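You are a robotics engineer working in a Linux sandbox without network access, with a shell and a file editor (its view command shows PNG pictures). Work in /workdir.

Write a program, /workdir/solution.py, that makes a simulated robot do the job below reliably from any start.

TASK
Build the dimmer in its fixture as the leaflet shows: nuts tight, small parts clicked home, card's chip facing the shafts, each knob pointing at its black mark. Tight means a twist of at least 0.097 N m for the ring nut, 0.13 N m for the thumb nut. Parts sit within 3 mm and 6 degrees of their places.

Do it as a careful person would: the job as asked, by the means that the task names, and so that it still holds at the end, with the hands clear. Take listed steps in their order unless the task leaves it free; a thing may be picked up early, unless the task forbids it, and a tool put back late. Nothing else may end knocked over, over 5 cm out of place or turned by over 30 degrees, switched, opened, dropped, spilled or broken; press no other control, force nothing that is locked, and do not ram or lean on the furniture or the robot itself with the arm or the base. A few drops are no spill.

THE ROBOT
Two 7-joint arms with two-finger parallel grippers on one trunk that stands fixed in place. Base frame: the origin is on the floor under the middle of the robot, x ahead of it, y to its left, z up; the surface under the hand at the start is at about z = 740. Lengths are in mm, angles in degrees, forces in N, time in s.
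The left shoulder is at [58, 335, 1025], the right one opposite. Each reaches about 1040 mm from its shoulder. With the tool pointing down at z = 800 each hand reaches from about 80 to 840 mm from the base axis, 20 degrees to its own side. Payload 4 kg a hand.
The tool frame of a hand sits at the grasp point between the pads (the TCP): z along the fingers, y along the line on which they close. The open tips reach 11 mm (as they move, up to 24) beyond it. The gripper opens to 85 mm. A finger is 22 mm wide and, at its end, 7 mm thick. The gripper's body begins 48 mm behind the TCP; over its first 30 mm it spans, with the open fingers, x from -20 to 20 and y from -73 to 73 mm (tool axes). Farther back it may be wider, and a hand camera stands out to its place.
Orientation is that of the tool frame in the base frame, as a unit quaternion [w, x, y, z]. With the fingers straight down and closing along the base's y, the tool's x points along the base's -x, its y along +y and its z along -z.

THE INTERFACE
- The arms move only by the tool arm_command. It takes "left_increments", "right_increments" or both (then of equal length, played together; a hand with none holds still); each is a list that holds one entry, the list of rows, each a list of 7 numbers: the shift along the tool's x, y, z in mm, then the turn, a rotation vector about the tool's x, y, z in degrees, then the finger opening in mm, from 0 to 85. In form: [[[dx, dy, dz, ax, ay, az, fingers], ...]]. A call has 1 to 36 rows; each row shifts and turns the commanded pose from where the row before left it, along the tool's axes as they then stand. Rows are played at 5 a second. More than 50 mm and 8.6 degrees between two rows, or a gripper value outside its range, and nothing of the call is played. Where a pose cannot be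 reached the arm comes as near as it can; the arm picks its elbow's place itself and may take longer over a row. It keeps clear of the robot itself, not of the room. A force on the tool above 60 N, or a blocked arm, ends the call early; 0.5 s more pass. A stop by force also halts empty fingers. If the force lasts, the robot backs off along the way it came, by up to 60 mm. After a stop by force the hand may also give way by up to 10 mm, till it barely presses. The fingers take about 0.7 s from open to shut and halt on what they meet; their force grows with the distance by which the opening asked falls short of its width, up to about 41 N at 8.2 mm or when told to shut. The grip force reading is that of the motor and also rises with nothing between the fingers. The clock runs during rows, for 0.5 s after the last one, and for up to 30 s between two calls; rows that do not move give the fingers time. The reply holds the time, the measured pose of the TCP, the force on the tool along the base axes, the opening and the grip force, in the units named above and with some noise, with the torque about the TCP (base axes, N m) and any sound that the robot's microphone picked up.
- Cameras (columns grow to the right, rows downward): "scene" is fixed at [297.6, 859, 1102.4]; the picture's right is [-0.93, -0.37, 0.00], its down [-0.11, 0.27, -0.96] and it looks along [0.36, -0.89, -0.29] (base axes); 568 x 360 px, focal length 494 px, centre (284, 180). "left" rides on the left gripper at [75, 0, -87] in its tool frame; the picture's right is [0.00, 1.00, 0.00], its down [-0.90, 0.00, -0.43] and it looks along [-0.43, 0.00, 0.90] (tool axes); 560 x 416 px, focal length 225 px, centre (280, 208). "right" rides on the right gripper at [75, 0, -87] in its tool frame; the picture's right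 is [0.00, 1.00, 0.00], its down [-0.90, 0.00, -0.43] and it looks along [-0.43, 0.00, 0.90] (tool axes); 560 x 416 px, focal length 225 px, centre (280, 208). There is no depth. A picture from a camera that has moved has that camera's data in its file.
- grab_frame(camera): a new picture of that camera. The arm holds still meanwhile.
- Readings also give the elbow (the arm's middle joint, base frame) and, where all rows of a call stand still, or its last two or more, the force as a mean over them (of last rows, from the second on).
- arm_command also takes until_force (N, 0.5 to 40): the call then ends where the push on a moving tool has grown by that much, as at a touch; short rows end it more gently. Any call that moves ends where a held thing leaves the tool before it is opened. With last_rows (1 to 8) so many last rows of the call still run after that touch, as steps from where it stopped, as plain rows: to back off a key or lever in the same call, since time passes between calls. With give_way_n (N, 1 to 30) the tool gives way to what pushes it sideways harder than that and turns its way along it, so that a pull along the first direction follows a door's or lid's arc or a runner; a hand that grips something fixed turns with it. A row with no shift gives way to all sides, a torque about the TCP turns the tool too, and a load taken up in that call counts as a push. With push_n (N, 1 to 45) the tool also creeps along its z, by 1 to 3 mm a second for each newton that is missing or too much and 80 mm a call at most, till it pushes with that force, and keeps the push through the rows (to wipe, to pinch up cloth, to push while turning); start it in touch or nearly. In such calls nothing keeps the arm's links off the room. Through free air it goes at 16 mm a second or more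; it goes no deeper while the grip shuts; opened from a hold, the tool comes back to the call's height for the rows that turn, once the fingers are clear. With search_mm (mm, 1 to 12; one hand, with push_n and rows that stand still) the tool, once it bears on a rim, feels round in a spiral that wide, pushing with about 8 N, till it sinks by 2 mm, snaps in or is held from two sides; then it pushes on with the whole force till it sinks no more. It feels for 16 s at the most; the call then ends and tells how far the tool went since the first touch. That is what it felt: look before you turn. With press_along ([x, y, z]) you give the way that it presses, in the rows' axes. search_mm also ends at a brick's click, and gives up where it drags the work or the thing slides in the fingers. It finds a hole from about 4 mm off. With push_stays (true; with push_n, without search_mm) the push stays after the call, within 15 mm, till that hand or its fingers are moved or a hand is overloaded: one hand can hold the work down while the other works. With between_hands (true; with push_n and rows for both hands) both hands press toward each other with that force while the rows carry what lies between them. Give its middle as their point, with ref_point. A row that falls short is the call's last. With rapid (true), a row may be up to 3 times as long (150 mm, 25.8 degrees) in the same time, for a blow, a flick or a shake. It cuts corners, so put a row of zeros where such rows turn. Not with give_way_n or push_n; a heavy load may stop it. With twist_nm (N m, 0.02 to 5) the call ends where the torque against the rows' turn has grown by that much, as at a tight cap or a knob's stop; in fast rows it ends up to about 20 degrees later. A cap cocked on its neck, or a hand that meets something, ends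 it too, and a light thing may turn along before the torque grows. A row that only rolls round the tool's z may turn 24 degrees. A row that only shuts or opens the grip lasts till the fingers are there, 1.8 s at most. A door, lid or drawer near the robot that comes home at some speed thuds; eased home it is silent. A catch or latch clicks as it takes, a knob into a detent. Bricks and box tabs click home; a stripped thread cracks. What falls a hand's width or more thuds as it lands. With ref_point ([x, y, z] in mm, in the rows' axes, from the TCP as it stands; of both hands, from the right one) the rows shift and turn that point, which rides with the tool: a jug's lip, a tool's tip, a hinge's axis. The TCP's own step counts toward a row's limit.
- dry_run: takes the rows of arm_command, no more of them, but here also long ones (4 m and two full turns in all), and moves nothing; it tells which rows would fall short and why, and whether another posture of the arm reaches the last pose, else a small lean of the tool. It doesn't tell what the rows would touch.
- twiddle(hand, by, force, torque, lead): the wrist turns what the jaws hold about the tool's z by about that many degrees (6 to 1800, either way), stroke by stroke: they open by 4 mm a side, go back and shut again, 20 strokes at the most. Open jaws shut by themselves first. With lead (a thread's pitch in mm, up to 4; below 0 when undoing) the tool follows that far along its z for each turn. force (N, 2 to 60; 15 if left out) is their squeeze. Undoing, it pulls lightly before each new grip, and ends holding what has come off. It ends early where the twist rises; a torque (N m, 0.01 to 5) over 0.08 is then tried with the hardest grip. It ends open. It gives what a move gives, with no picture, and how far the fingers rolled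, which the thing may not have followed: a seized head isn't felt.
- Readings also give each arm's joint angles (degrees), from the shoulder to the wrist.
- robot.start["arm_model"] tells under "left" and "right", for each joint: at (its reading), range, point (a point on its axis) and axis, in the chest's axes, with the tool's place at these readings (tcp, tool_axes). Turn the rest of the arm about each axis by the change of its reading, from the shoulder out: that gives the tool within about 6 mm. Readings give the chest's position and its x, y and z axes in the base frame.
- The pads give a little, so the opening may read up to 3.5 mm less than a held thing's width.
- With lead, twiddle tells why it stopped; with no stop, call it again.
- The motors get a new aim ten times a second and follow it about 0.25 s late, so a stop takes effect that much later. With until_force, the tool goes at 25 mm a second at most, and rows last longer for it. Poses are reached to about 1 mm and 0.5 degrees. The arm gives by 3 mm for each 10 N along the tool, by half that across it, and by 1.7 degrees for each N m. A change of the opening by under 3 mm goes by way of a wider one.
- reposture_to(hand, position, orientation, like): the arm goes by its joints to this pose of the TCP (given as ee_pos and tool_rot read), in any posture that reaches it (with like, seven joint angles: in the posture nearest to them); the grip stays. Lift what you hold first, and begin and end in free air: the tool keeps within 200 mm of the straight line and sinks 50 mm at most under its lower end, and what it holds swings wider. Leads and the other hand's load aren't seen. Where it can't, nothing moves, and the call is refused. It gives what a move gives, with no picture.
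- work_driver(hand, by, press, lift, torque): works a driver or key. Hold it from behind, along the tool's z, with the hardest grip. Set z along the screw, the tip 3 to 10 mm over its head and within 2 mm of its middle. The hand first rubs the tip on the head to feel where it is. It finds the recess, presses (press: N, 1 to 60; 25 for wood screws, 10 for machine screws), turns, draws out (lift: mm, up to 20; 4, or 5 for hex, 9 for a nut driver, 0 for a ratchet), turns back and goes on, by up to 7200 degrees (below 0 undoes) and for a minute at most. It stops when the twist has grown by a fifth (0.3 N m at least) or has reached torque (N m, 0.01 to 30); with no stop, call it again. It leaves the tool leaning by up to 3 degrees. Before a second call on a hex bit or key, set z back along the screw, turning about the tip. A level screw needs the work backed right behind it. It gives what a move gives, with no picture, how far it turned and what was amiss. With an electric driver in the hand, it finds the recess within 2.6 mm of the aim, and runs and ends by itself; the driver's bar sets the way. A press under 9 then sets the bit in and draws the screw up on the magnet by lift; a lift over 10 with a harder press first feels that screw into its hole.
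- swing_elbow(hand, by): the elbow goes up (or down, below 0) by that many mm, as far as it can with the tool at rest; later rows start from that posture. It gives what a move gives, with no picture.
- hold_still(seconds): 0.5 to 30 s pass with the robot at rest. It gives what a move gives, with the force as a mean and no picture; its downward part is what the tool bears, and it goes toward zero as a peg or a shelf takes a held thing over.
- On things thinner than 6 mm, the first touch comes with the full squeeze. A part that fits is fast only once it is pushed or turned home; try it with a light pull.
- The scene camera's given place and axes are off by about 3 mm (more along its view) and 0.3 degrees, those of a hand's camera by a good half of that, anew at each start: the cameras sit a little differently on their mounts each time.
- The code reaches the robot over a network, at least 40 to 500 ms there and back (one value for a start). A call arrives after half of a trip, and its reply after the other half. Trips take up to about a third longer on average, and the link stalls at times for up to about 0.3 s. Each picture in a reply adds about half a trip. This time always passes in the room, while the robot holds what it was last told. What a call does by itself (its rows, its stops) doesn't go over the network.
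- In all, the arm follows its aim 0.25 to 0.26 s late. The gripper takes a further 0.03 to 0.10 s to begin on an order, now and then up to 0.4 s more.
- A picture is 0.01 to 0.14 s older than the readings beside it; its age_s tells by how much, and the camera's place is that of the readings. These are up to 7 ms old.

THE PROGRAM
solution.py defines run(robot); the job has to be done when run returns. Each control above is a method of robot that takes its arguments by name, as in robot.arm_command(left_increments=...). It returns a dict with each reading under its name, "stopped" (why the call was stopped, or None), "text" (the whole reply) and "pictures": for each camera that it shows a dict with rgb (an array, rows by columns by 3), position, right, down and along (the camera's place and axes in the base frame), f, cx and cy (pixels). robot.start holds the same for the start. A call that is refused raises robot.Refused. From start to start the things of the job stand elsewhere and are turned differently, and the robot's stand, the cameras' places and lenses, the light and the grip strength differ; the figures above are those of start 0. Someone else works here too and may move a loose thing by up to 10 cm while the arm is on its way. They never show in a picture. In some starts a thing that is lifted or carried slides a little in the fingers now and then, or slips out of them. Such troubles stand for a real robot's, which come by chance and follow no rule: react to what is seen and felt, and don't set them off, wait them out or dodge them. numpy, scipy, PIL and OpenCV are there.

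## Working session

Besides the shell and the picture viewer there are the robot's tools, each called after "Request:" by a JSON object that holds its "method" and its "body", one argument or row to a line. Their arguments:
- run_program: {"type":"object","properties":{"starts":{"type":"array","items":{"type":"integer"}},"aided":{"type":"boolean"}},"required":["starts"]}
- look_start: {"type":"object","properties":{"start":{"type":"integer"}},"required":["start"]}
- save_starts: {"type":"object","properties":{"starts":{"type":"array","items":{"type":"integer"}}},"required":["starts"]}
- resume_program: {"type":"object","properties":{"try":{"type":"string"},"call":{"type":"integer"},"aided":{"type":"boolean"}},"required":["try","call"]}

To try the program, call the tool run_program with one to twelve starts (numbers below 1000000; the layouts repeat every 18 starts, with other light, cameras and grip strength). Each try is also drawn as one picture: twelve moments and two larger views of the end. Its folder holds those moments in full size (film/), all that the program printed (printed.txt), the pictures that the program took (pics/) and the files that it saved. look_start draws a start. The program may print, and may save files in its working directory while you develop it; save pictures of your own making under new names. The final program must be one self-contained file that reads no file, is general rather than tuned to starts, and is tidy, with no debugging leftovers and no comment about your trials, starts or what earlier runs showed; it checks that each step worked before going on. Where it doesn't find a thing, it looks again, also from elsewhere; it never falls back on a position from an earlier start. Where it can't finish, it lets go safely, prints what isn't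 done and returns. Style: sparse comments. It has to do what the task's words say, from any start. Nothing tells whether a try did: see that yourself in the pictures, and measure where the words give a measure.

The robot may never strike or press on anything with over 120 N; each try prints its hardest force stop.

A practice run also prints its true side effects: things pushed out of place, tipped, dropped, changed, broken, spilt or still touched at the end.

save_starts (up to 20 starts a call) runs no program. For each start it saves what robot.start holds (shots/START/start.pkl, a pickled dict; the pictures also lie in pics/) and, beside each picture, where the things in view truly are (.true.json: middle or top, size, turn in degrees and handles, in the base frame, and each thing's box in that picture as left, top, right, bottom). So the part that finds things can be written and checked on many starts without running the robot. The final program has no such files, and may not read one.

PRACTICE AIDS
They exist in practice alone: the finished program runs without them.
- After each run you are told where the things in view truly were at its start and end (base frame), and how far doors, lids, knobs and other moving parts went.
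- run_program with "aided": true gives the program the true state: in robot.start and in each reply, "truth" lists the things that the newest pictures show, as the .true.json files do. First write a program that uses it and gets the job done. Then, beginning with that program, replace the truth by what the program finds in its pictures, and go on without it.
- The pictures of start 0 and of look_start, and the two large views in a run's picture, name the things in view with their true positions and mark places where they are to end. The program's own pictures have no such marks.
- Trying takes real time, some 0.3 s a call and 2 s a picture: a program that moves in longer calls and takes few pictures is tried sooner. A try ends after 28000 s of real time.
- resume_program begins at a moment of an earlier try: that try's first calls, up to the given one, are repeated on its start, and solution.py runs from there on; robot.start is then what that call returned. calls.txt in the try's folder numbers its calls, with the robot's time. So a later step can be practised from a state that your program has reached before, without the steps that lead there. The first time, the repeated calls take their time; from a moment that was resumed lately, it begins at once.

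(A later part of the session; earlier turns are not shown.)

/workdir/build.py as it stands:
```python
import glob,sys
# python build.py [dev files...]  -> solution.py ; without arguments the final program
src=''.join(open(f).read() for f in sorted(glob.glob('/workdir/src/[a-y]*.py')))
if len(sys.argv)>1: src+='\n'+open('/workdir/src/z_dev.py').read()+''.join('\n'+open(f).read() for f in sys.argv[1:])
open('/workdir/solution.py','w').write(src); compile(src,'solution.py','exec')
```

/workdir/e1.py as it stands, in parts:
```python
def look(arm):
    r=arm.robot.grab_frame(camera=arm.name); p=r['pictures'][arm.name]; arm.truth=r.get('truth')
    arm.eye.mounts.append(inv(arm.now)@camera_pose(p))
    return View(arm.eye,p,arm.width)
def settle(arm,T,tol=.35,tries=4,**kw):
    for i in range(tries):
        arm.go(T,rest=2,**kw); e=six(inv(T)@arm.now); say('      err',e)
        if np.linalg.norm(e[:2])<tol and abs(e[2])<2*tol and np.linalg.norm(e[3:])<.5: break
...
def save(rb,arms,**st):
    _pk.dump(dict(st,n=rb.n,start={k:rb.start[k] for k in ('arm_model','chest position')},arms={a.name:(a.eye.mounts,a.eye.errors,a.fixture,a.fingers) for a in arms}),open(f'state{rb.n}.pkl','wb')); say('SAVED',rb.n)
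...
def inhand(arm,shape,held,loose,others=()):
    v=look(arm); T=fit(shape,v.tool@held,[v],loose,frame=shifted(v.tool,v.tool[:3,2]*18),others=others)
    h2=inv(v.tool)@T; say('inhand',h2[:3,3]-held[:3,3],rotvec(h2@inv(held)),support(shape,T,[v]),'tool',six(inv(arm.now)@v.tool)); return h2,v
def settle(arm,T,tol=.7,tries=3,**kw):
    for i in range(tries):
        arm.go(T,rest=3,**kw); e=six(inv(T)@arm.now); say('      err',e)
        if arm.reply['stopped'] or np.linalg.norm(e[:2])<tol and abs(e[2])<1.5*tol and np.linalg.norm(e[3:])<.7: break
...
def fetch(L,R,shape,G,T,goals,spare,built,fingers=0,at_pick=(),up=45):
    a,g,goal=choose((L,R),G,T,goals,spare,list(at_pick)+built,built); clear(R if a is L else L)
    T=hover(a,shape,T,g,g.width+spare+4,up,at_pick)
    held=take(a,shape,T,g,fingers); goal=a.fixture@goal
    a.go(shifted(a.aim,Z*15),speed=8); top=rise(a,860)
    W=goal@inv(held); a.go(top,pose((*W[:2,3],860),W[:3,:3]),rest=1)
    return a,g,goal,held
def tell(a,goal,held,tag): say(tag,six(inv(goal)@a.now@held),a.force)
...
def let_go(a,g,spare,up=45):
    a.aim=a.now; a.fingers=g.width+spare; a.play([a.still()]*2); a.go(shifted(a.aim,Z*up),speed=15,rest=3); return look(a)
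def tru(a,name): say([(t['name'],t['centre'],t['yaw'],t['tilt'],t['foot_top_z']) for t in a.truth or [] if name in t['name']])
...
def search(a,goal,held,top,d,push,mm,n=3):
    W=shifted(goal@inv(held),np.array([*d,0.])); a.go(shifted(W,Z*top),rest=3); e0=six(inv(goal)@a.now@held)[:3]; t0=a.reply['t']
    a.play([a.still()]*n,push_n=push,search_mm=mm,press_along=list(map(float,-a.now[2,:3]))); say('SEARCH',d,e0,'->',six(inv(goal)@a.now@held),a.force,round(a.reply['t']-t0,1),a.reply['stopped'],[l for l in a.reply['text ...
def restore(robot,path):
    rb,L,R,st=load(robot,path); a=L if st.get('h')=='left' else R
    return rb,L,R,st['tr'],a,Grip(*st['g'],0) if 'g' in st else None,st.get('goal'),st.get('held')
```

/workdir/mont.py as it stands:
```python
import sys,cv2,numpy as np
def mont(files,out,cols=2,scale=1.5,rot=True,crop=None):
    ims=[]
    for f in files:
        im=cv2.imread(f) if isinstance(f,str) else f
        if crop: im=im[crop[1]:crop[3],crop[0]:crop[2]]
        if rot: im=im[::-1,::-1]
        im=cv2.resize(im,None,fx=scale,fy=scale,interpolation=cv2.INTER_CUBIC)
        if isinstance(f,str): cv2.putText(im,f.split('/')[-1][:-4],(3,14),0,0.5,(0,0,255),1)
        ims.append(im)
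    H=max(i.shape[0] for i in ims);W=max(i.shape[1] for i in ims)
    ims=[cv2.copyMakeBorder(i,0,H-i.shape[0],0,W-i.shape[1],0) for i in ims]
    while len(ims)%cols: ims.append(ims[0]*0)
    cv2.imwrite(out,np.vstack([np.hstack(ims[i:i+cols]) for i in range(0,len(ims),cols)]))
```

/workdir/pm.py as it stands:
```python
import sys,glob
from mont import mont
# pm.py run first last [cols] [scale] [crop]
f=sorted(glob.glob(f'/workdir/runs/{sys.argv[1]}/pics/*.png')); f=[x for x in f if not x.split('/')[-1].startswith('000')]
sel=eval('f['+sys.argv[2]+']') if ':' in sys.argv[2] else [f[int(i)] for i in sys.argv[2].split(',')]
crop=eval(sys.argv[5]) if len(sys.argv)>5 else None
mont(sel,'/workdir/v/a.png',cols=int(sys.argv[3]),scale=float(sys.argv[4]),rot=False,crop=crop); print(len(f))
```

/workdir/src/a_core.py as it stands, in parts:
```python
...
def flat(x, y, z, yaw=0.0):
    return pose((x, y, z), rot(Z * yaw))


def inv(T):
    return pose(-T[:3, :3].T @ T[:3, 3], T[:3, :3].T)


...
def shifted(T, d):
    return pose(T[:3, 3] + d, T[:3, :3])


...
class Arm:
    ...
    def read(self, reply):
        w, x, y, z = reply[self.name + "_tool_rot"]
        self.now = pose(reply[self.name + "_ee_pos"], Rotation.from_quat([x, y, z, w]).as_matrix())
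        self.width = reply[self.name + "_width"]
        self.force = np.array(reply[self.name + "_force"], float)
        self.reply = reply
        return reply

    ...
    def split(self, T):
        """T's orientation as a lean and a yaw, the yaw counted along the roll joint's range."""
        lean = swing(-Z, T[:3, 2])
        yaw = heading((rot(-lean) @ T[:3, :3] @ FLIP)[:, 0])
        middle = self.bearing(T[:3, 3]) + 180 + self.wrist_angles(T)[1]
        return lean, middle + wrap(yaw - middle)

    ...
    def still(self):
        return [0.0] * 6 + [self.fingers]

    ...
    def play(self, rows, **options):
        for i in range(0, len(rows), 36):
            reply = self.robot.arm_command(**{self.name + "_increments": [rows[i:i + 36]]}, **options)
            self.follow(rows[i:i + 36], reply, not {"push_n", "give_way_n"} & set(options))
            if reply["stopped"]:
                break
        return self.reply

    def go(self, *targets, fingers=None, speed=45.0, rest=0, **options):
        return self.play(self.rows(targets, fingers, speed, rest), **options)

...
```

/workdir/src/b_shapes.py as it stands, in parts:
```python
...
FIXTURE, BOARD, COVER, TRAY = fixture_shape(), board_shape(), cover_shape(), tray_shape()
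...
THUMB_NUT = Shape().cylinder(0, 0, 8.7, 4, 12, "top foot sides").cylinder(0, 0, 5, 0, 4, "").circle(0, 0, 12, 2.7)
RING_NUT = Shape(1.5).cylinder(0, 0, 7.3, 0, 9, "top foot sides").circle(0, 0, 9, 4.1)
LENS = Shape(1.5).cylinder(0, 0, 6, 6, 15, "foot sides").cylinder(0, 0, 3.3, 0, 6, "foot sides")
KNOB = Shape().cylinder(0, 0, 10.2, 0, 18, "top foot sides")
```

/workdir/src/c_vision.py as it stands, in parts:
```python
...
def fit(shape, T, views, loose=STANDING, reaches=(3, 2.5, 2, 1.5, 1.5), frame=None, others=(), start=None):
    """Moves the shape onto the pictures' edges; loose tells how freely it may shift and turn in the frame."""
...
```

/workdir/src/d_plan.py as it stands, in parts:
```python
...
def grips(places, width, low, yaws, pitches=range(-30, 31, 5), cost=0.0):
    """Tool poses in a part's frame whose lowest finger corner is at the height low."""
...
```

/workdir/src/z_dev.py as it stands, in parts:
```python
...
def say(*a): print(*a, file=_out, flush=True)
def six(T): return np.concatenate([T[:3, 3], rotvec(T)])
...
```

```bash
cd /workdir && grep -av "^   #\|^      err" runs/010_start12/out.txt | cut -c1-400; grep -a "heard" runs/010_start12/out.txt | cut -c1-200;  python pm.py 010_start12 -6: 3 2.2 "(195,150,365,300)"
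```

```text
SEARCH (0.6, 0) [0.54 0.02 8.27] -> [-1.66  1.1  -0.64 -0.14 -0.11 -0.17] [0.3 0.3 0.8] 6.4 stopped in row 3 (right hand): it sank and bears again, or is held from two sides; the commanded pose is now the measured one ['the right tool went since the first touch: [-2.4, 0.9, -5.6]', 'heard: snap', 'stopped in row 3 (right hand): it sank and bears again, or is held from two sides; the commanded pose
[('red driver card', [601.0, 40.0, 771.0], -90.0, 1, [762.0, 781.0])]
[('red driver card', [601.0, 40.0, 771.0], -90.0, 0, [762.0, 781.0])]
SAVED 114
hover [ 1.3  -0.35  0.   -0.    0.   -0.06] 0.65 (np.float64(0.8336282922011211), 161)
[ 615.17 -274.81  755.03    0.04    0.01   -0.17]
took 32.0 [ 0.13  0.18 -0.46 -0.15  0.01 -0.05]
inhand [-0.  0.  0.] [-0. -0. -0.] (np.float64(0.0), 0) tool [ 0.82 -0.08  0.01  0.06  0.05  0.02]
SAVED 127
SHOVE -5 [-0.68  0.18  6.64  0.09  0.1  -0.18] [-2.8  0.1  4.3]
SHOVE -3 [-0.58  0.26  6.44  0.32  0.1  -0.18] [-4.2 -1.6  5.4]
SHOVE -1 [-0.58  0.16  6.14  0.32  0.1  -0.18] [-5.  -1.9  7.5]
SHOVE 1 [-0.48  0.11  6.04  0.43  0.1  -0.18] [-6.1 -2.2  9.7]
SHOVE 3 [-0.58 -0.14  4.24  0.32  0.1  -0.18] [-6.5 -4.  11.1]
SHOVE 5 [-0.53 -0.1   4.04  0.43 -0.01 -0.18] [-7.2 -3.5 13.1]
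SHOVE 7 [-0.48 -0.1   4.04  0.43  0.1  -0.18] [-9.3 -5.4 17.5]
SHOVE 9 [-0.43 -0.05  3.74  0.55 -0.01 -0.07] [-9.2 -5.1 19. ]
SHOVE 11 [-0.48  0.05  3.84  0.55  0.1  -0.07] [-10.6  -7.4  19.9]
SHOVE 13 [-0.43  0.09  3.54  0.66 -0.01 -0.18] [-10.3  -7.1  23.7]
[('ceramic fuse', [603.0, 0.0, 769.0], -90.0, 9, [766.0, 773.0])]
[('ceramic fuse', [602.0, 0.0, 770.0], -90.0, 9, [766.0, 774.0])]
SAVED 141
   #110 arm r3 push_n=4 search_mm=2 press_along=[0.00283283852020198, -0.0028248361515008447, 0.9999919976312989] t=192.4 [601.0, 41.5, 797.9] F[0.3, 0.3, 0.8] w3.3 g36.7 STOP row 3: it sank and bears
SEARCH (0.6, 0) [0.54 0.02 8.27] -> [-1.66  1.1  -0.64 -0.14 -0.11 -0.17] [0.3 0.3 0.8] 6.4 stopped in row 3 (right hand): it sank and bears again, or is held from two sides; the commanded pose is now
   #135 arm r5 t=235.8 [603.4, -0.3, 791.2] F[-9.2, -5.1, 19.0] w32.0 g41.0 | heard: snap
6
```

View /workdir/v/a.png

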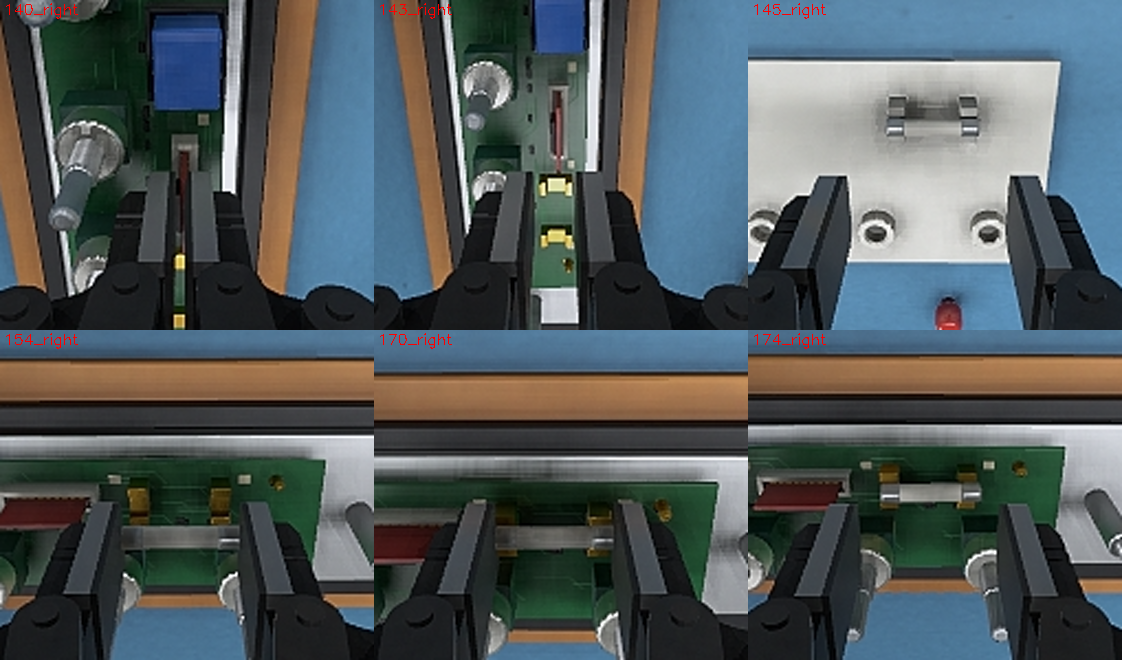

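```bash
cd /workdir
sed -i "s/if not l.startswith(('left','right','t:','chest'))\])/if not l.startswith(('left','right','t:','chest','stopped'))])/; s/round(a.reply\['t'\]-t0,1),a.reply\['stopped'\]/round(a.reply['t']-t0,1),str(a.reply['stopped'])[30:90]/" e1.py
cat >> e1.py <<'EOF'
def twid(a,goal,held,**kw):
    t0=a.reply['t']; a.read(a.robot.twiddle(hand=a.name,**kw)); a.aim=a.now
    say('TWID',kw,six(inv(goal)@a.now@held),a.force,a.width,round(a.reply['t']-t0,1),[l for l in a.reply['text'].split('\n') if not l.startswith(('left_','right_','t:','chest'))])
EOF
cat > e4.py <<'EOF'
def run(robot):
    rb,L,R,tr,a,g,goal,held=restore(robot,'/workdir/runs/010_start12/state141.pkl'); F=L.fixture
    built=[(FIXTURE,F),(BOARD,F@flat(0,0,20))]; tray=[(TRAY,F@flat(0,-270,0))]
    G=grips([(0,0)],58,13,[90,270])
    a,g,goal,held=fetch(L,R,COVER,G,tr['dimmer cover'][0],[flat(0,0,14)],12,built,up=55)
    settle(a,shifted(goal@inv(held),Z*60),1); held,v=inhand(a,COVER,held,(2,2,2,2,2,2))
    settle(a,shifted(goal@inv(held),Z*30),.7); save(rb,(L,R),tr=tr,held=held,goal=goal,g=(g.tool,g.width),h=a.name)
    a.go(shifted(goal@inv(held),-Z*3),speed=3,until_force=5); tell(a,goal,held,'down')
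    if six(inv(goal)@a.now@held)[2]>1.5: search(a,goal,held,six(inv(goal)@a.now@held)[2]+.5,(0,0),10,2)
    v=let_go(a,g,10,55); tru(a,'cover'); T=fit(COVER,goal,[v],(2,2,2,2,2,2)); say(six(inv(goal)@T)); save(rb,(L,R),tr=tr)
    built.append((COVER,F@flat(0,0,14)))
    G=grips([(0,0)],17.4,4,range(0,360,15),[0])
    a,g,goal,held=fetch(L,R,THUMB_NUT,G,flat(428,228,740),[flat(0,100,44,y) for y in range(0,360,15)],7,built)
    settle(a,shifted(goal@inv(held),Z*25)); inhand(a,THUMB_NUT,held,(2,2,0,0,0,0))
    settle(a,shifted(goal@inv(held),Z*15)); save(rb,(L,R),tr=tr,held=held,goal=goal,g=(g.tool,g.width),h=a.name)
    a.go(shifted(goal@inv(held),-Z*3),speed=2,until_force=3); tell(a,goal,held,'down'); look(a); tru(a,'thumb')
    search(a,goal,held,six(inv(goal)@a.now@held)[2]+.5,(0,0),4,2); look(a); tru(a,'thumb')
    for i in range(3):
        twid(a,goal,held,by=360,lead=1.0,torque=.16); look(a); tru(a,'thumb')
    save(rb,(L,R),tr=tr,held=held,goal=goal,g=(g.tool,g.width),h=a.name)
EOF
python build.py e1.py e4.py
```

```text
(no output)
```

Request:
{"method": "resume_program", "body": {
  "try": "010_start12",
  "call": 141,
  "aided": true
}}

```text
start 12: the program ran to its end; ended at 412 s after 44 calls; force stops 0; side effects: none; picture: runs/011_start12/film.png
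truly, at the start (base frame, mm): dimmer board middle [742.0, 259.0, 764.0], turned -90.0 degrees; dimmer cover middle [725.0, -58.0, 755.0], turned -105.0 degrees; blue relay middle [466.0, -266.0, 749.0], turned -36.0 degrees; red driver card middle [614.0, -185.0, 753.0], turned -90.0 degrees; ceramic fuse middle [614.0, -275.0, 755.0], turned -90.0 degrees; ring nut middle [594.0, 382.0, 744.0], turned -144.0 degrees; red knob middle [656.0, 254.0, 749.0], turned 162.0 degrees; red lamp lens middle [519.0, -282.0, 749.0], turned 134.0 degrees; ring nut middle [597.0, 274.0, 744.0], turned -61.0 degrees; yellow knob middle [731.0, 398.0, 749.0], turned 144.0 degrees; yellow lamp lens middle [673.0, -232.0, 749.0], turned -4.0 degrees; ring nut middle [568.0, 325.0, 744.0], turned -76.0 degrees; green knob middle [751.0, 117.0, 749.0], turned -156.0 degrees; green lamp lens middle [516.0, 121.0, 749.0], turned 127.0 degrees; ring nut middle [445.0, 123.0, 744.0], turned 101.0 degrees; blue knob middle [641.0, 338.0, 749.0], turned -132.0 degrees
truly, at the end (base frame, mm): dimmer board middle [590.0, 40.0, 784.0], turned -90.0 degrees; dimmer cover middle [591.0, 40.0, 769.0], turned -90.0 degrees; red knob middle [656.0, 254.0, 749.0], turned 162.0 degrees; red lamp lens middle [519.0, -282.0, 749.0], turned 134.0 degrees; ring nut middle [597.0, 274.0, 744.0], turned -61.0 degrees; yellow knob middle [731.0, 398.0, 749.0], turned 144.0 degrees; ring nut middle [568.0, 325.0, 744.0], turned -76.0 degrees; green knob middle [751.0, 117.0, 749.0], turned -156.0 degrees; green lamp lens middle [516.0, 121.0, 749.0], turned 127.0 degrees; ring nut middle [445.0, 123.0, 744.0], turned 101.0 degrees; blue knob middle [641.0, 338.0, 749.0], turned -132.0 degrees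; thumb nut middle [590.0, 140.0, 792.0], turned 156.0 degrees; thumb nut middle [460.0, 269.0, 746.0], turned -143.0 degrees; dimmer chassis middle [590.0, 40.0, 770.0], turned -90.0 degrees; lead box middle [515.0, -475.0, 760.0], turned -2.0 degrees; potentiometer box middle [505.0, -570.0, 765.0], turned 3.0 degrees
```

```bash
cd /workdir && grep -av "^   #\|^      err" runs/011_start12/out.txt | cut -c1-600; grep -a "heard" runs/011_start12/out.txt | cut -c1-200;  python pm.py 011_start12 -10: 4 1.5 "(130,110,430,330)"
```

```text
plan 0.0 right yaw 255 270 w 58 pitch 0.0
hover [ 0.32 -0.19  0.   -0.   -0.    0.18] 0.68 (np.float64(0.897508195935827), 329)
took 58.1 [-0.41  0.15  0.16  0.18  0.14 -0.18]
inhand [-0.81  0.04 -0.31] [-0.21 -0.1  -0.02] (np.float64(0.878232444725409), 193) tool [-0.23  0.65 -0.16 -0.01  0.    0.  ]
SAVED 155
down [ 0.4   0.24  0.46  0.03 -0.1   0.02] [-1.  -0.1  2.7]
[('dimmer cover', [591.0, 40.0, 769.0], -90.0, 0, [754.0, 784.0])]
[ 0.84  0.09  0.4  -0.13 -0.1   0.01]
SAVED 159
plan 0.5 left yaw 150 -210 w 17.4 pitch 0.0
hover [ 0.34  0.74 -0.    0.   -0.    8.75] 0.61 (np.float64(0.8802681374210981), 56)
took 18.0 [-1.38  0.15 -0.23 -0.   -0.   -0.27]
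inhand [-0.18 -0.06  0.  ] [-0.  0. -0.] (np.float64(0.8925408678783591), 41) tool [-0.04 -0.37  0.07 -0.05  0.02 -0.03]
SAVED 174
down [-0.66 -0.24  4.78  0.05  0.32 -0.18] [ 0.4 -0.1  0.9]
[('thumb nut', [590.0, 140.0, 795.0], 151.0, 0, [789.0, 801.0]), ('thumb nut', [460.0, 269.0, 746.0], -143.0, 0, [740.0, 752.0])]
SEARCH (0, 0) [-0.66 -0.24  4.78] -> [ 0.54 -0.39  4.79 -0.25  0.52 -0.55] [-3.9  1.1  5.6] 17.5  ['the left tool went since the first touch: [0.9, 0.2, 0.0]']
[('thumb nut', [591.0, 140.0, 795.0], 151.0, 0, [789.0, 801.0]), ('thumb nut', [460.0, 269.0, 746.0], -143.0, 0, [740.0, 752.0])]
TWID {'by': 360, 'lead': 1.0, 'torque': 0.16} [ -1.49   0.23   4.4    0.33  -0.03 179.71] [0.4 0.1 0.4] 27.5 22.7 ['fingers rolled: 360.0', 'strokes: 3']
[('thumb nut', [590.0, 140.0, 794.0], 152.0, 0, [788.0, 800.0]), ('thumb nut', [460.0, 269.0, 746.0], -143.0, 0, [740.0, 752.0])]
TWID {'by': 360, 'lead': 1.0, 'torque': 0.16} [ -1.33   0.26   4.09  -0.16  -0.46 179.71] [0.5 0.2 0.1] 27.5 31.4 ['fingers rolled: 360.0', 'strokes: 3']
[('thumb nut', [590.0, 140.0, 793.0], 154.0, 0, [787.0, 799.0]), ('thumb nut', [460.0, 269.0, 746.0], -143.0, 0, [740.0, 752.0])]
TWID {'by': 360, 'lead': 1.0, 'torque': 0.16} [ -1.09   0.39   3.19  -0.29  -0.24 179.57] [-0.7  0.5  0.3] 27.5 32.0 ['fingers rolled: 360.0', 'strokes: 3']
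[('thumb nut', [590.0, 140.0, 792.0], 156.0, 0, [786.0, 798.0]), ('thumb nut', [460.0, 269.0, 746.0], -143.0, 0, [740.0, 752.0])]
SAVED 185
11
```

View /workdir/v/a.png

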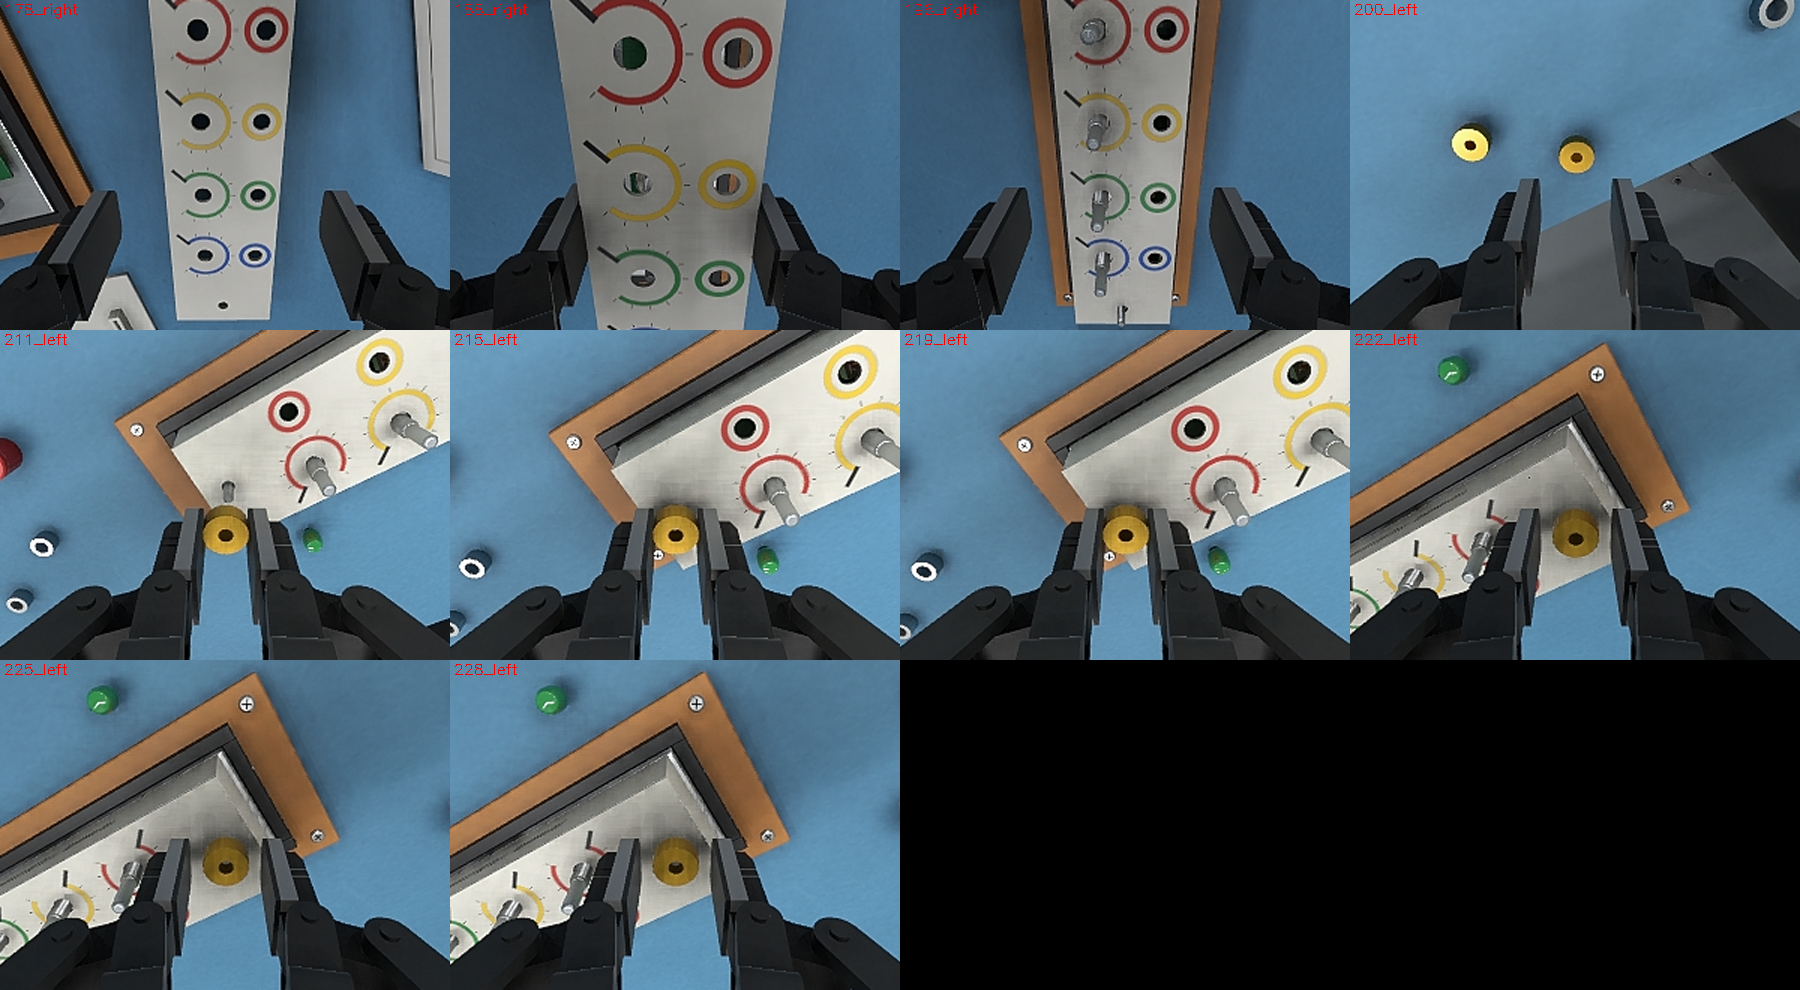

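```bash
cd /workdir && cat >> e1.py <<'EOF'
def spin(a,goal,held,lead,twist,strokes,w):
    for k in range(strokes):
        room=a.reply[a.name+" joints allow a turn about the tool's z of"] if a.name+" joints allow a turn about the tool's z of" in a.reply else None
        q=a.reply[a.name+'_joint angles'][6]
        n=int((165-q)//23)
        if n>0:
            a.fingers=w-5; a.play([a.still()]+[[0,0,lead*23/360,0,0,23.,a.fingers]]*n,twist_nm=twist)
            say('SPIN',q,n,six(inv(goal)@a.now@held)[:3],a.force,a.reply[a.name+'_wrist_torque'],a.reply[a.name+'_joint angles'][6],a.reply['t'],room)
            if a.reply['stopped']: return
        q=a.reply[a.name+'_joint angles'][6]; n=int((q+165)//23)
        a.fingers=w+6; a.play([a.still()]+[[0,0,0,0,0,-23.,a.fingers]]*n+[a.still()])
EOF
cat > e4.py <<'EOF'
def run(robot):
    rb,L,R,tr,a,g,goal,held=restore(robot,'/workdir/runs/011_start12/state185.pkl'); F=L.fixture
    built=[(FIXTURE,F),(BOARD,F@flat(0,0,20)),(COVER,F@flat(0,0,14))]
    twid(a,goal,held,by=1080,lead=1.0,torque=.2); look(a); tru(a,'thumb')
    twid(a,goal,held,by=60,lead=1.0,torque=.2); look(a); tru(a,'thumb')
    a.fingers=27; a.go(shifted(a.aim,Z*45),speed=15); save(rb,(L,R),tr=tr)
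    G=grips([(0,0)],14.6,1.5,range(0,360,15),[0])
    a,g,goal,held=fetch(L,R,RING_NUT,G,flat(597,274,740),[flat(-10,60,44,y) for y in range(0,360,15)],7,built)
    settle(a,shifted(goal@inv(held),Z*35)); inhand(a,RING_NUT,held,(2,2,0,0,0,0))
    settle(a,shifted(goal@inv(held),Z*28)); save(rb,(L,R),tr=tr,held=held,goal=goal,g=(g.tool,g.width),h=a.name)
    a.go(shifted(goal@inv(held),-Z*3),speed=2,until_force=3); tell(a,goal,held,'down'); look(a); tru(a,'ring')
    if six(inv(goal)@a.now@held)[2]>8: search(a,goal,held,six(inv(goal)@a.now@held)[2]+.5,(0,0),4,2); look(a); tru(a,'ring')
    for k in range(8):
        spin(a,goal,held,1.0,.07,1,14.6)
        if a.reply['stopped']: break
        look(a); tru(a,'ring')
    twid(a,goal,held,by=360,lead=1.0,torque=.15); look(a); tru(a,'ring')
    a.fingers=24; a.go(shifted(a.aim,Z*45),speed=15); save(rb,(L,R),tr=tr)
    G=grips([(0,0)],12,7,range(0,360,15),[0])
    a,g,goal,held=fetch(L,R,LENS,G,flat(519,-282,740),[flat(18,60,38,y) for y in range(0,360,15)],7,built)
    settle(a,shifted(goal@inv(held),Z*25)); inhand(a,LENS,held,(2,2,0,0,0,0))
    settle(a,shifted(goal@inv(held),Z*9)); save(rb,(L,R),tr=tr,held=held,goal=goal,g=(g.tool,g.width),h=a.name)
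    a.go(shifted(goal@inv(held),-Z*3),speed=1.5,until_force=3); tell(a,goal,held,'down'); look(a); tru(a,'red lamp')
    search(a,goal,held,six(inv(goal)@a.now@held)[2]+.5,(0,0),15,2)
    let_go(a,g,6); tru(a,'red lamp'); save(rb,(L,R),tr=tr)
    G=grips([(0,0)],20.4,8,range(0,360,15),[0])
    a,g,goal,held=fetch(L,R,KNOB,G,flat(656,254,740,162),[flat(-10,60,54,135)],7,built)
    settle(a,shifted(goal@inv(held),Z*28)); inhand(a,KNOB,held,(2,2,0,0,0,0))
    settle(a,shifted(goal@inv(held),Z*18)); save(rb,(L,R),tr=tr,held=held,goal=goal,g=(g.tool,g.width),h=a.name)
    a.go(shifted(goal@inv(held),-Z*3),speed=1.5,until_force=3); tell(a,goal,held,'down'); look(a); tru(a,'red knob')
    search(a,goal,held,six(inv(goal)@a.now@held)[2]+.5,(0,0),15,2)
    let_go(a,g,6); tru(a,'red knob'); save(rb,(L,R),tr=tr)
EOF
python build.py e1.py e4.py
```

```text
(no output)
```

Request:
{"method": "resume_program", "body": {
  "try": "011_start12",
  "call": 185,
  "aided": true
}}

```text
start 12: the program ran to its end; ended at 721 s after 88 calls; force stops 1, the hardest at 60 N; side effects: none; picture: runs/012_start12/film.png
truly, at the start (base frame, mm): dimmer board middle [742.0, 259.0, 764.0], turned -90.0 degrees; dimmer cover middle [725.0, -58.0, 755.0], turned -105.0 degrees; blue relay middle [466.0, -266.0, 749.0], turned -36.0 degrees; red driver card middle [614.0, -185.0, 753.0], turned -90.0 degrees; ceramic fuse middle [614.0, -275.0, 755.0], turned -90.0 degrees; ring nut middle [594.0, 382.0, 744.0], turned -144.0 degrees; red knob middle [656.0, 254.0, 749.0], turned 162.0 degrees; red lamp lens middle [519.0, -282.0, 749.0], turned 134.0 degrees; ring nut middle [597.0, 274.0, 744.0], turned -61.0 degrees; yellow knob middle [731.0, 398.0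, 749.0], turned 144.0 degrees; yellow lamp lens middle [673.0, -232.0, 749.0], turned -4.0 degrees; ring nut middle [568.0, 325.0, 744.0], turned -76.0 degrees; green knob middle [751.0, 117.0, 749.0], turned -156.0 degrees; green lamp lens middle [516.0, 121.0, 749.0], turned 127.0 degrees; ring nut middle [445.0, 123.0, 744.0], turned 101.0 degrees; blue knob middle [641.0, 338.0, 749.0], turned -132.0 degrees
truly, at the end (base frame, mm): dimmer board middle [590.0, 40.0, 784.0], turned -90.0 degrees; dimmer cover middle [590.0, 41.0, 769.0], turned -90.0 degrees; ring nut middle [594.0, 382.0, 744.0], turned -144.0 degrees; red knob middle [656.0, 254.0, 749.0], turned 162.0 degrees; red lamp lens middle [612.0, 128.0, 790.0], turned -166.0 degrees; ring nut middle [581.0, 100.0, 789.0], turned 56.0 degrees; yellow knob middle [731.0, 398.0, 749.0], turned 144.0 degrees; ring nut middle [568.0, 325.0, 744.0], turned -76.0 degrees; green knob middle [751.0, 117.0, 749.0], turned -156.0 degrees; ring nut middle [445.0, 123.0, 744.0], turned 101.0 degrees; blue knob middle [641.0, 338.0, 749.0], turned -132.0 degrees; thumb nut middle [590.0, 140.0, 790.0], turned -77.0 degrees; thumb nut middle [460.0, 269.0, 746.0], turned -143.0 degrees; dimmer chassis middle [590.0, 40.0, 770.0], turned -90.0 degrees; lead box middle [515.0, -475.0, 760.0], turned -2.0 degrees; potentiometer box middle [505.0, -570.0, 765.0], turned 3.0 degrees
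```

```bash
cd /workdir && grep -av "^   #\|^      err" runs/012_start12/out.txt | sed "s/\[\('ring nut', \[5[89][0-9].0, 10[0-9][^)]*\)).*/\1/" | cut -c1-330; grep -a "heard\|twist_nm.*STOP" runs/012_start12/out.txt | cut -c1-300;  python pm.py 012_start12 -10: 5 2.2 "(195,150,365,300)"
```

```text
TWID {'by': 1080, 'lead': 1.0, 'torque': 0.2} [ -1.73  -0.02   1.31   0.49  -0.82 179.45] [ 0.2  0.1 -0.2] 27.6 70.2 ['fingers rolled: 900.0', 'strokes: 6']
[('thumb nut', [590.0, 140.0, 790.0], -17.0, 0, [784.0, 796.0])]
TWID {'by': 60, 'lead': 1.0, 'torque': 0.2} [  -1.52   -0.03    1.41   -0.4     1.16 -179.34] [ 0.  -0.4 -0.7] 26.4 13.6 ['fingers rolled: 60.0', 'strokes: 1']
[('thumb nut', [590.0, 140.0, 790.0], -77.0, 0, [784.0, 796.0])]
SAVED 190
plan 10.4 left yaw 150 150 w 14.6 pitch 0.0
hover [ 0.26  0.96 -0.    0.    0.    0.57] 0.57 (np.float64(0.8458615606657355), 74)
took 14.6 [ 0.58 -0.49 -0.15  0.36  0.02  0.01]
inhand [-0.19  0.04  0.  ] [ 0.  0. -0.] (np.float64(0.8341676482044149), 50) tool [-0.23 -0.73 -0.19  0.03  0.05  0.02]
SAVED 202
down [-0.24  0.05  5.42 -0.21 -0.2  -0.05] [-0.4 -0.2  0.6]
[('ring nut', [594.0, 382.0, 744.0], -144.0, 0, [740.0, 749.0]), ('ring nut', [580.0, 101.0, 794.0], -71.0, 0, [790.0, 799.0]), ('ring nut', [568.0, 325.0, 744.0], -76.0, 0, [740.0, 749.0]), ('ring nut', [445.0, 123.0, 744.0], 101.0, 0, [740.0, 749.0])]
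SPIN 3.2 7 [ 0.48 -0.18  4.92] [-0.1 -0.8 -0.5] [0.0, 0.0, 0.01] 132.6 528.3 [210.0, -220.0]
[('ring nut', [594.0, 382.0, 744.0], -144.0, 0, [740.0, 749.0]), ('ring nut', [580.0, 101.0, 794.0], 127.0, 0, [789.0, 798.0]), ('ring nut', [568.0, 325.0, 744.0], -76.0, 0, [740.0, 749.0]), ('ring nut', [445.0, 123.0, 744.0], 101.0, 0, [740.0, 749.0])]
SPIN -74.0 10 [0.61 0.32 4.02] [-0.4 -1.8  0.1] [-0.07, 0.02, 0.02] 87.3 538.6 [320.0, -110.0]
[('ring nut', [594.0, 382.0, 744.0], -144.0, 0, [740.0, 749.0]), ('ring nut', [581.0, 101.0, 793.0], -100.0, 0, [789.0, 798.0]), ('ring nut', [568.0, 325.0, 744.0], -76.0, 0, [740.0, 749.0]), ('ring nut', [445.0, 123.0, 744.0], 101.0, 0, [740.0, 749.0])]
SPIN -71.5 10 [ 0.06 -0.17  2.53] [-1.7 -2.   1.9] [-0.01, 0.06, -0.01] 85.8 548.2 [320.0, -110.0]
[('ring nut', [594.0, 382.0, 744.0], -144.0, 0, [740.0, 749.0]), ('ring nut', [580.0, 101.0, 793.0], 28.0, 0, [788.0, 797.0]), ('ring nut', [568.0, 325.0, 744.0], -76.0, 0, [740.0, 749.0]), ('ring nut', [445.0, 123.0, 744.0], 101.0, 0, [740.0, 749.0])]
SPIN -75.3 10 [0.96 0.34 1.73] [-3.3 -1.2  2. ] [0.02, 0.07, -0.01] 86.2 558.0 [320.0, -110.0]
[('ring nut', [594.0, 382.0, 744.0], -144.0, 0, [740.0, 749.0]), ('ring nut', [580.0, 101.0, 792.0], 164.0, 0, [787.0, 796.0]), ('ring nut', [568.0, 325.0, 744.0], -76.0, 0, [740.0, 749.0]), ('ring nut', [445.0, 123.0, 744.0], 101.0, 0, [740.0, 749.0])]
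SPIN -72.8 10 [0.84 0.39 0.43] [-2.3 -0.2 -0.4] [0.01, 0.05, 0.0] 88.4 567.6 [320.0, -110.0]
[('ring nut', [594.0, 382.0, 744.0], -144.0, 0, [740.0, 749.0]), ('ring nut', [580.0, 101.0, 791.0], -67.0, 0, [787.0, 796.0]), ('ring nut', [568.0, 325.0, 744.0], -76.0, 0, [740.0, 749.0]), ('ring nut', [445.0, 123.0, 744.0], 101.0, 0, [740.0, 749.0])]
SPIN -97.2 11 [ 0.61 -0.08 -0.68] [-1.6 -3.5  0.2] [-0.02, 0.05, -0.02] 87.2 577.8 [340.0, -80.0]
[('ring nut', [594.0, 382.0, 744.0], -144.0, 0, [740.0, 749.0]), ('ring nut', [580.0, 101.0, 791.0], 48.0, 0, [786.0, 795.0]), ('ring nut', [568.0, 325.0, 744.0], -76.0, 0, [740.0, 749.0]), ('ring nut', [445.0, 123.0, 744.0], 101.0, 0, [740.0, 749.0])]
SPIN -75.0 10 [ 0.24 -0.15 -1.28] [-1.1 -2.8  1.1] [0.01, 0.0, 0.02] 85.7 587.5 [320.0, -110.0]
[('ring nut', [594.0, 382.0, 744.0], -144.0, 0, [740.0, 749.0]), ('ring nut', [580.0, 101.0, 790.0], 175.0, 0, [785.0, 794.0]), ('ring nut', [568.0, 325.0, 744.0], -76.0, 0, [740.0, 749.0]), ('ring nut', [445.0, 123.0, 744.0], 101.0, 0, [740.0, 749.0])]
SPIN -74.1 10 [-0.04  0.04 -1.88] [-0.4  0.4  0.9] [-0.09, 0.07, 0.0] 6.5 596.4 [320.0, -110.0]
TWID {'by': 360, 'lead': 1.0, 'torque': 0.15} [  0.24   0.38  -2.28  -0.56  -0.52 175.09] [-0.9 -0.2  0.5] 22.7 26.6 ['fingers rolled: 360.0', 'strokes: 3']
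[('ring nut', [594.0, 382.0, 744.0], -144.0, 0, [740.0, 749.0]), ('ring nut', [581.0, 100.0, 789.0], 56.0, 0, [784.0, 793.0]), ('ring nut', [568.0, 325.0, 744.0], -76.0, 0, [740.0, 749.0]), ('ring nut', [445.0, 123.0, 744.0], 101.0, 0, [740.0, 749.0])]
SAVED 229
plan 15.1 right yaw 270 270 w 12 pitch 0.0
hover [ 1.22 -0.23 -0.    0.    0.    5.18] 0.46 (np.float64(0.7807160799073597), 28)
took 12.1 [-0.77  0.01 -0.31 -0.09  0.24 -0.33]
inhand [ 0.17 -0.1   0.  ] [-0. -0. -0.] (np.float64(0.6478293586694894), 14) tool [-0.21  0.38 -0.04 -0.06  0.02 -0.05]
SAVED 244
down [ 7.43  1.15 27.4   5.04  0.73  0.18] [-0.6 -0.4 -0.7]
[('red lamp lens', [616.0, 101.0, 815.0], 130.0, 6, [805.0, 824.0])]
SEARCH (0, 0) [ 6.93  1.55 27.9 ] -> [-3.56 12.9  19.5   9.75  4.97  0.68] [-0.8 -0.4  1.3] 6.8  it sank and bears again, or is held from two sides; the com ['the right tool went since the first touch: [-8.9, 7.5, -5.0]', 'stops so far: 1, the hardest at 60 N']
[('red lamp lens', [612.0, 128.0, 790.0], -166.0, 90, [782.0, 798.0])]
SAVED 251
plan 0.1 left yaw 177 150 w 20.4 pitch 0.0
hover [ 3.08  6.05  0.    0.    0.   -2.  ] 0.0 (np.float64(0.0), 0)
took 0.2 [ -39.13 -179.97  -42.15    2.95   -2.22 -157.06]
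inhand [ 0. -0.  0.] [ 0. -0.  0.] (np.float64(0.0), 0) tool [ 0.18  0.26  0.13 -0.04 -0.   -0.  ]
SAVED 266
down [ 0.09 -0.35 -4.13  0.13 -0.12 -0.12] [ 0.5  0.6 -0.5]
[('red knob', [656.0, 254.0, 749.0], 162.0, 0, [740.0, 758.0])]
SEARCH (0, 0) [ 0.16 -0.42 -5.33] -> [  0.18  -0.19 -84.93   0.13  -0.12  -0.12] [ 0.1 -0.1 -0.1] 12.9  ['stops so far: 1, the hardest at 60 N']
[('red knob', [656.0, 254.0, 749.0], 162.0, 0, [740.0, 758.0])]
SAVED 273
   #226 arm l11 twist_nm=0.07 t=596.4 [580.4, 100.2, 808.4] F[-0.4, 0.4, 0.9] w14.9 g22.4 STOP row 7: the torque grew by the amount asked [meas]
22
```

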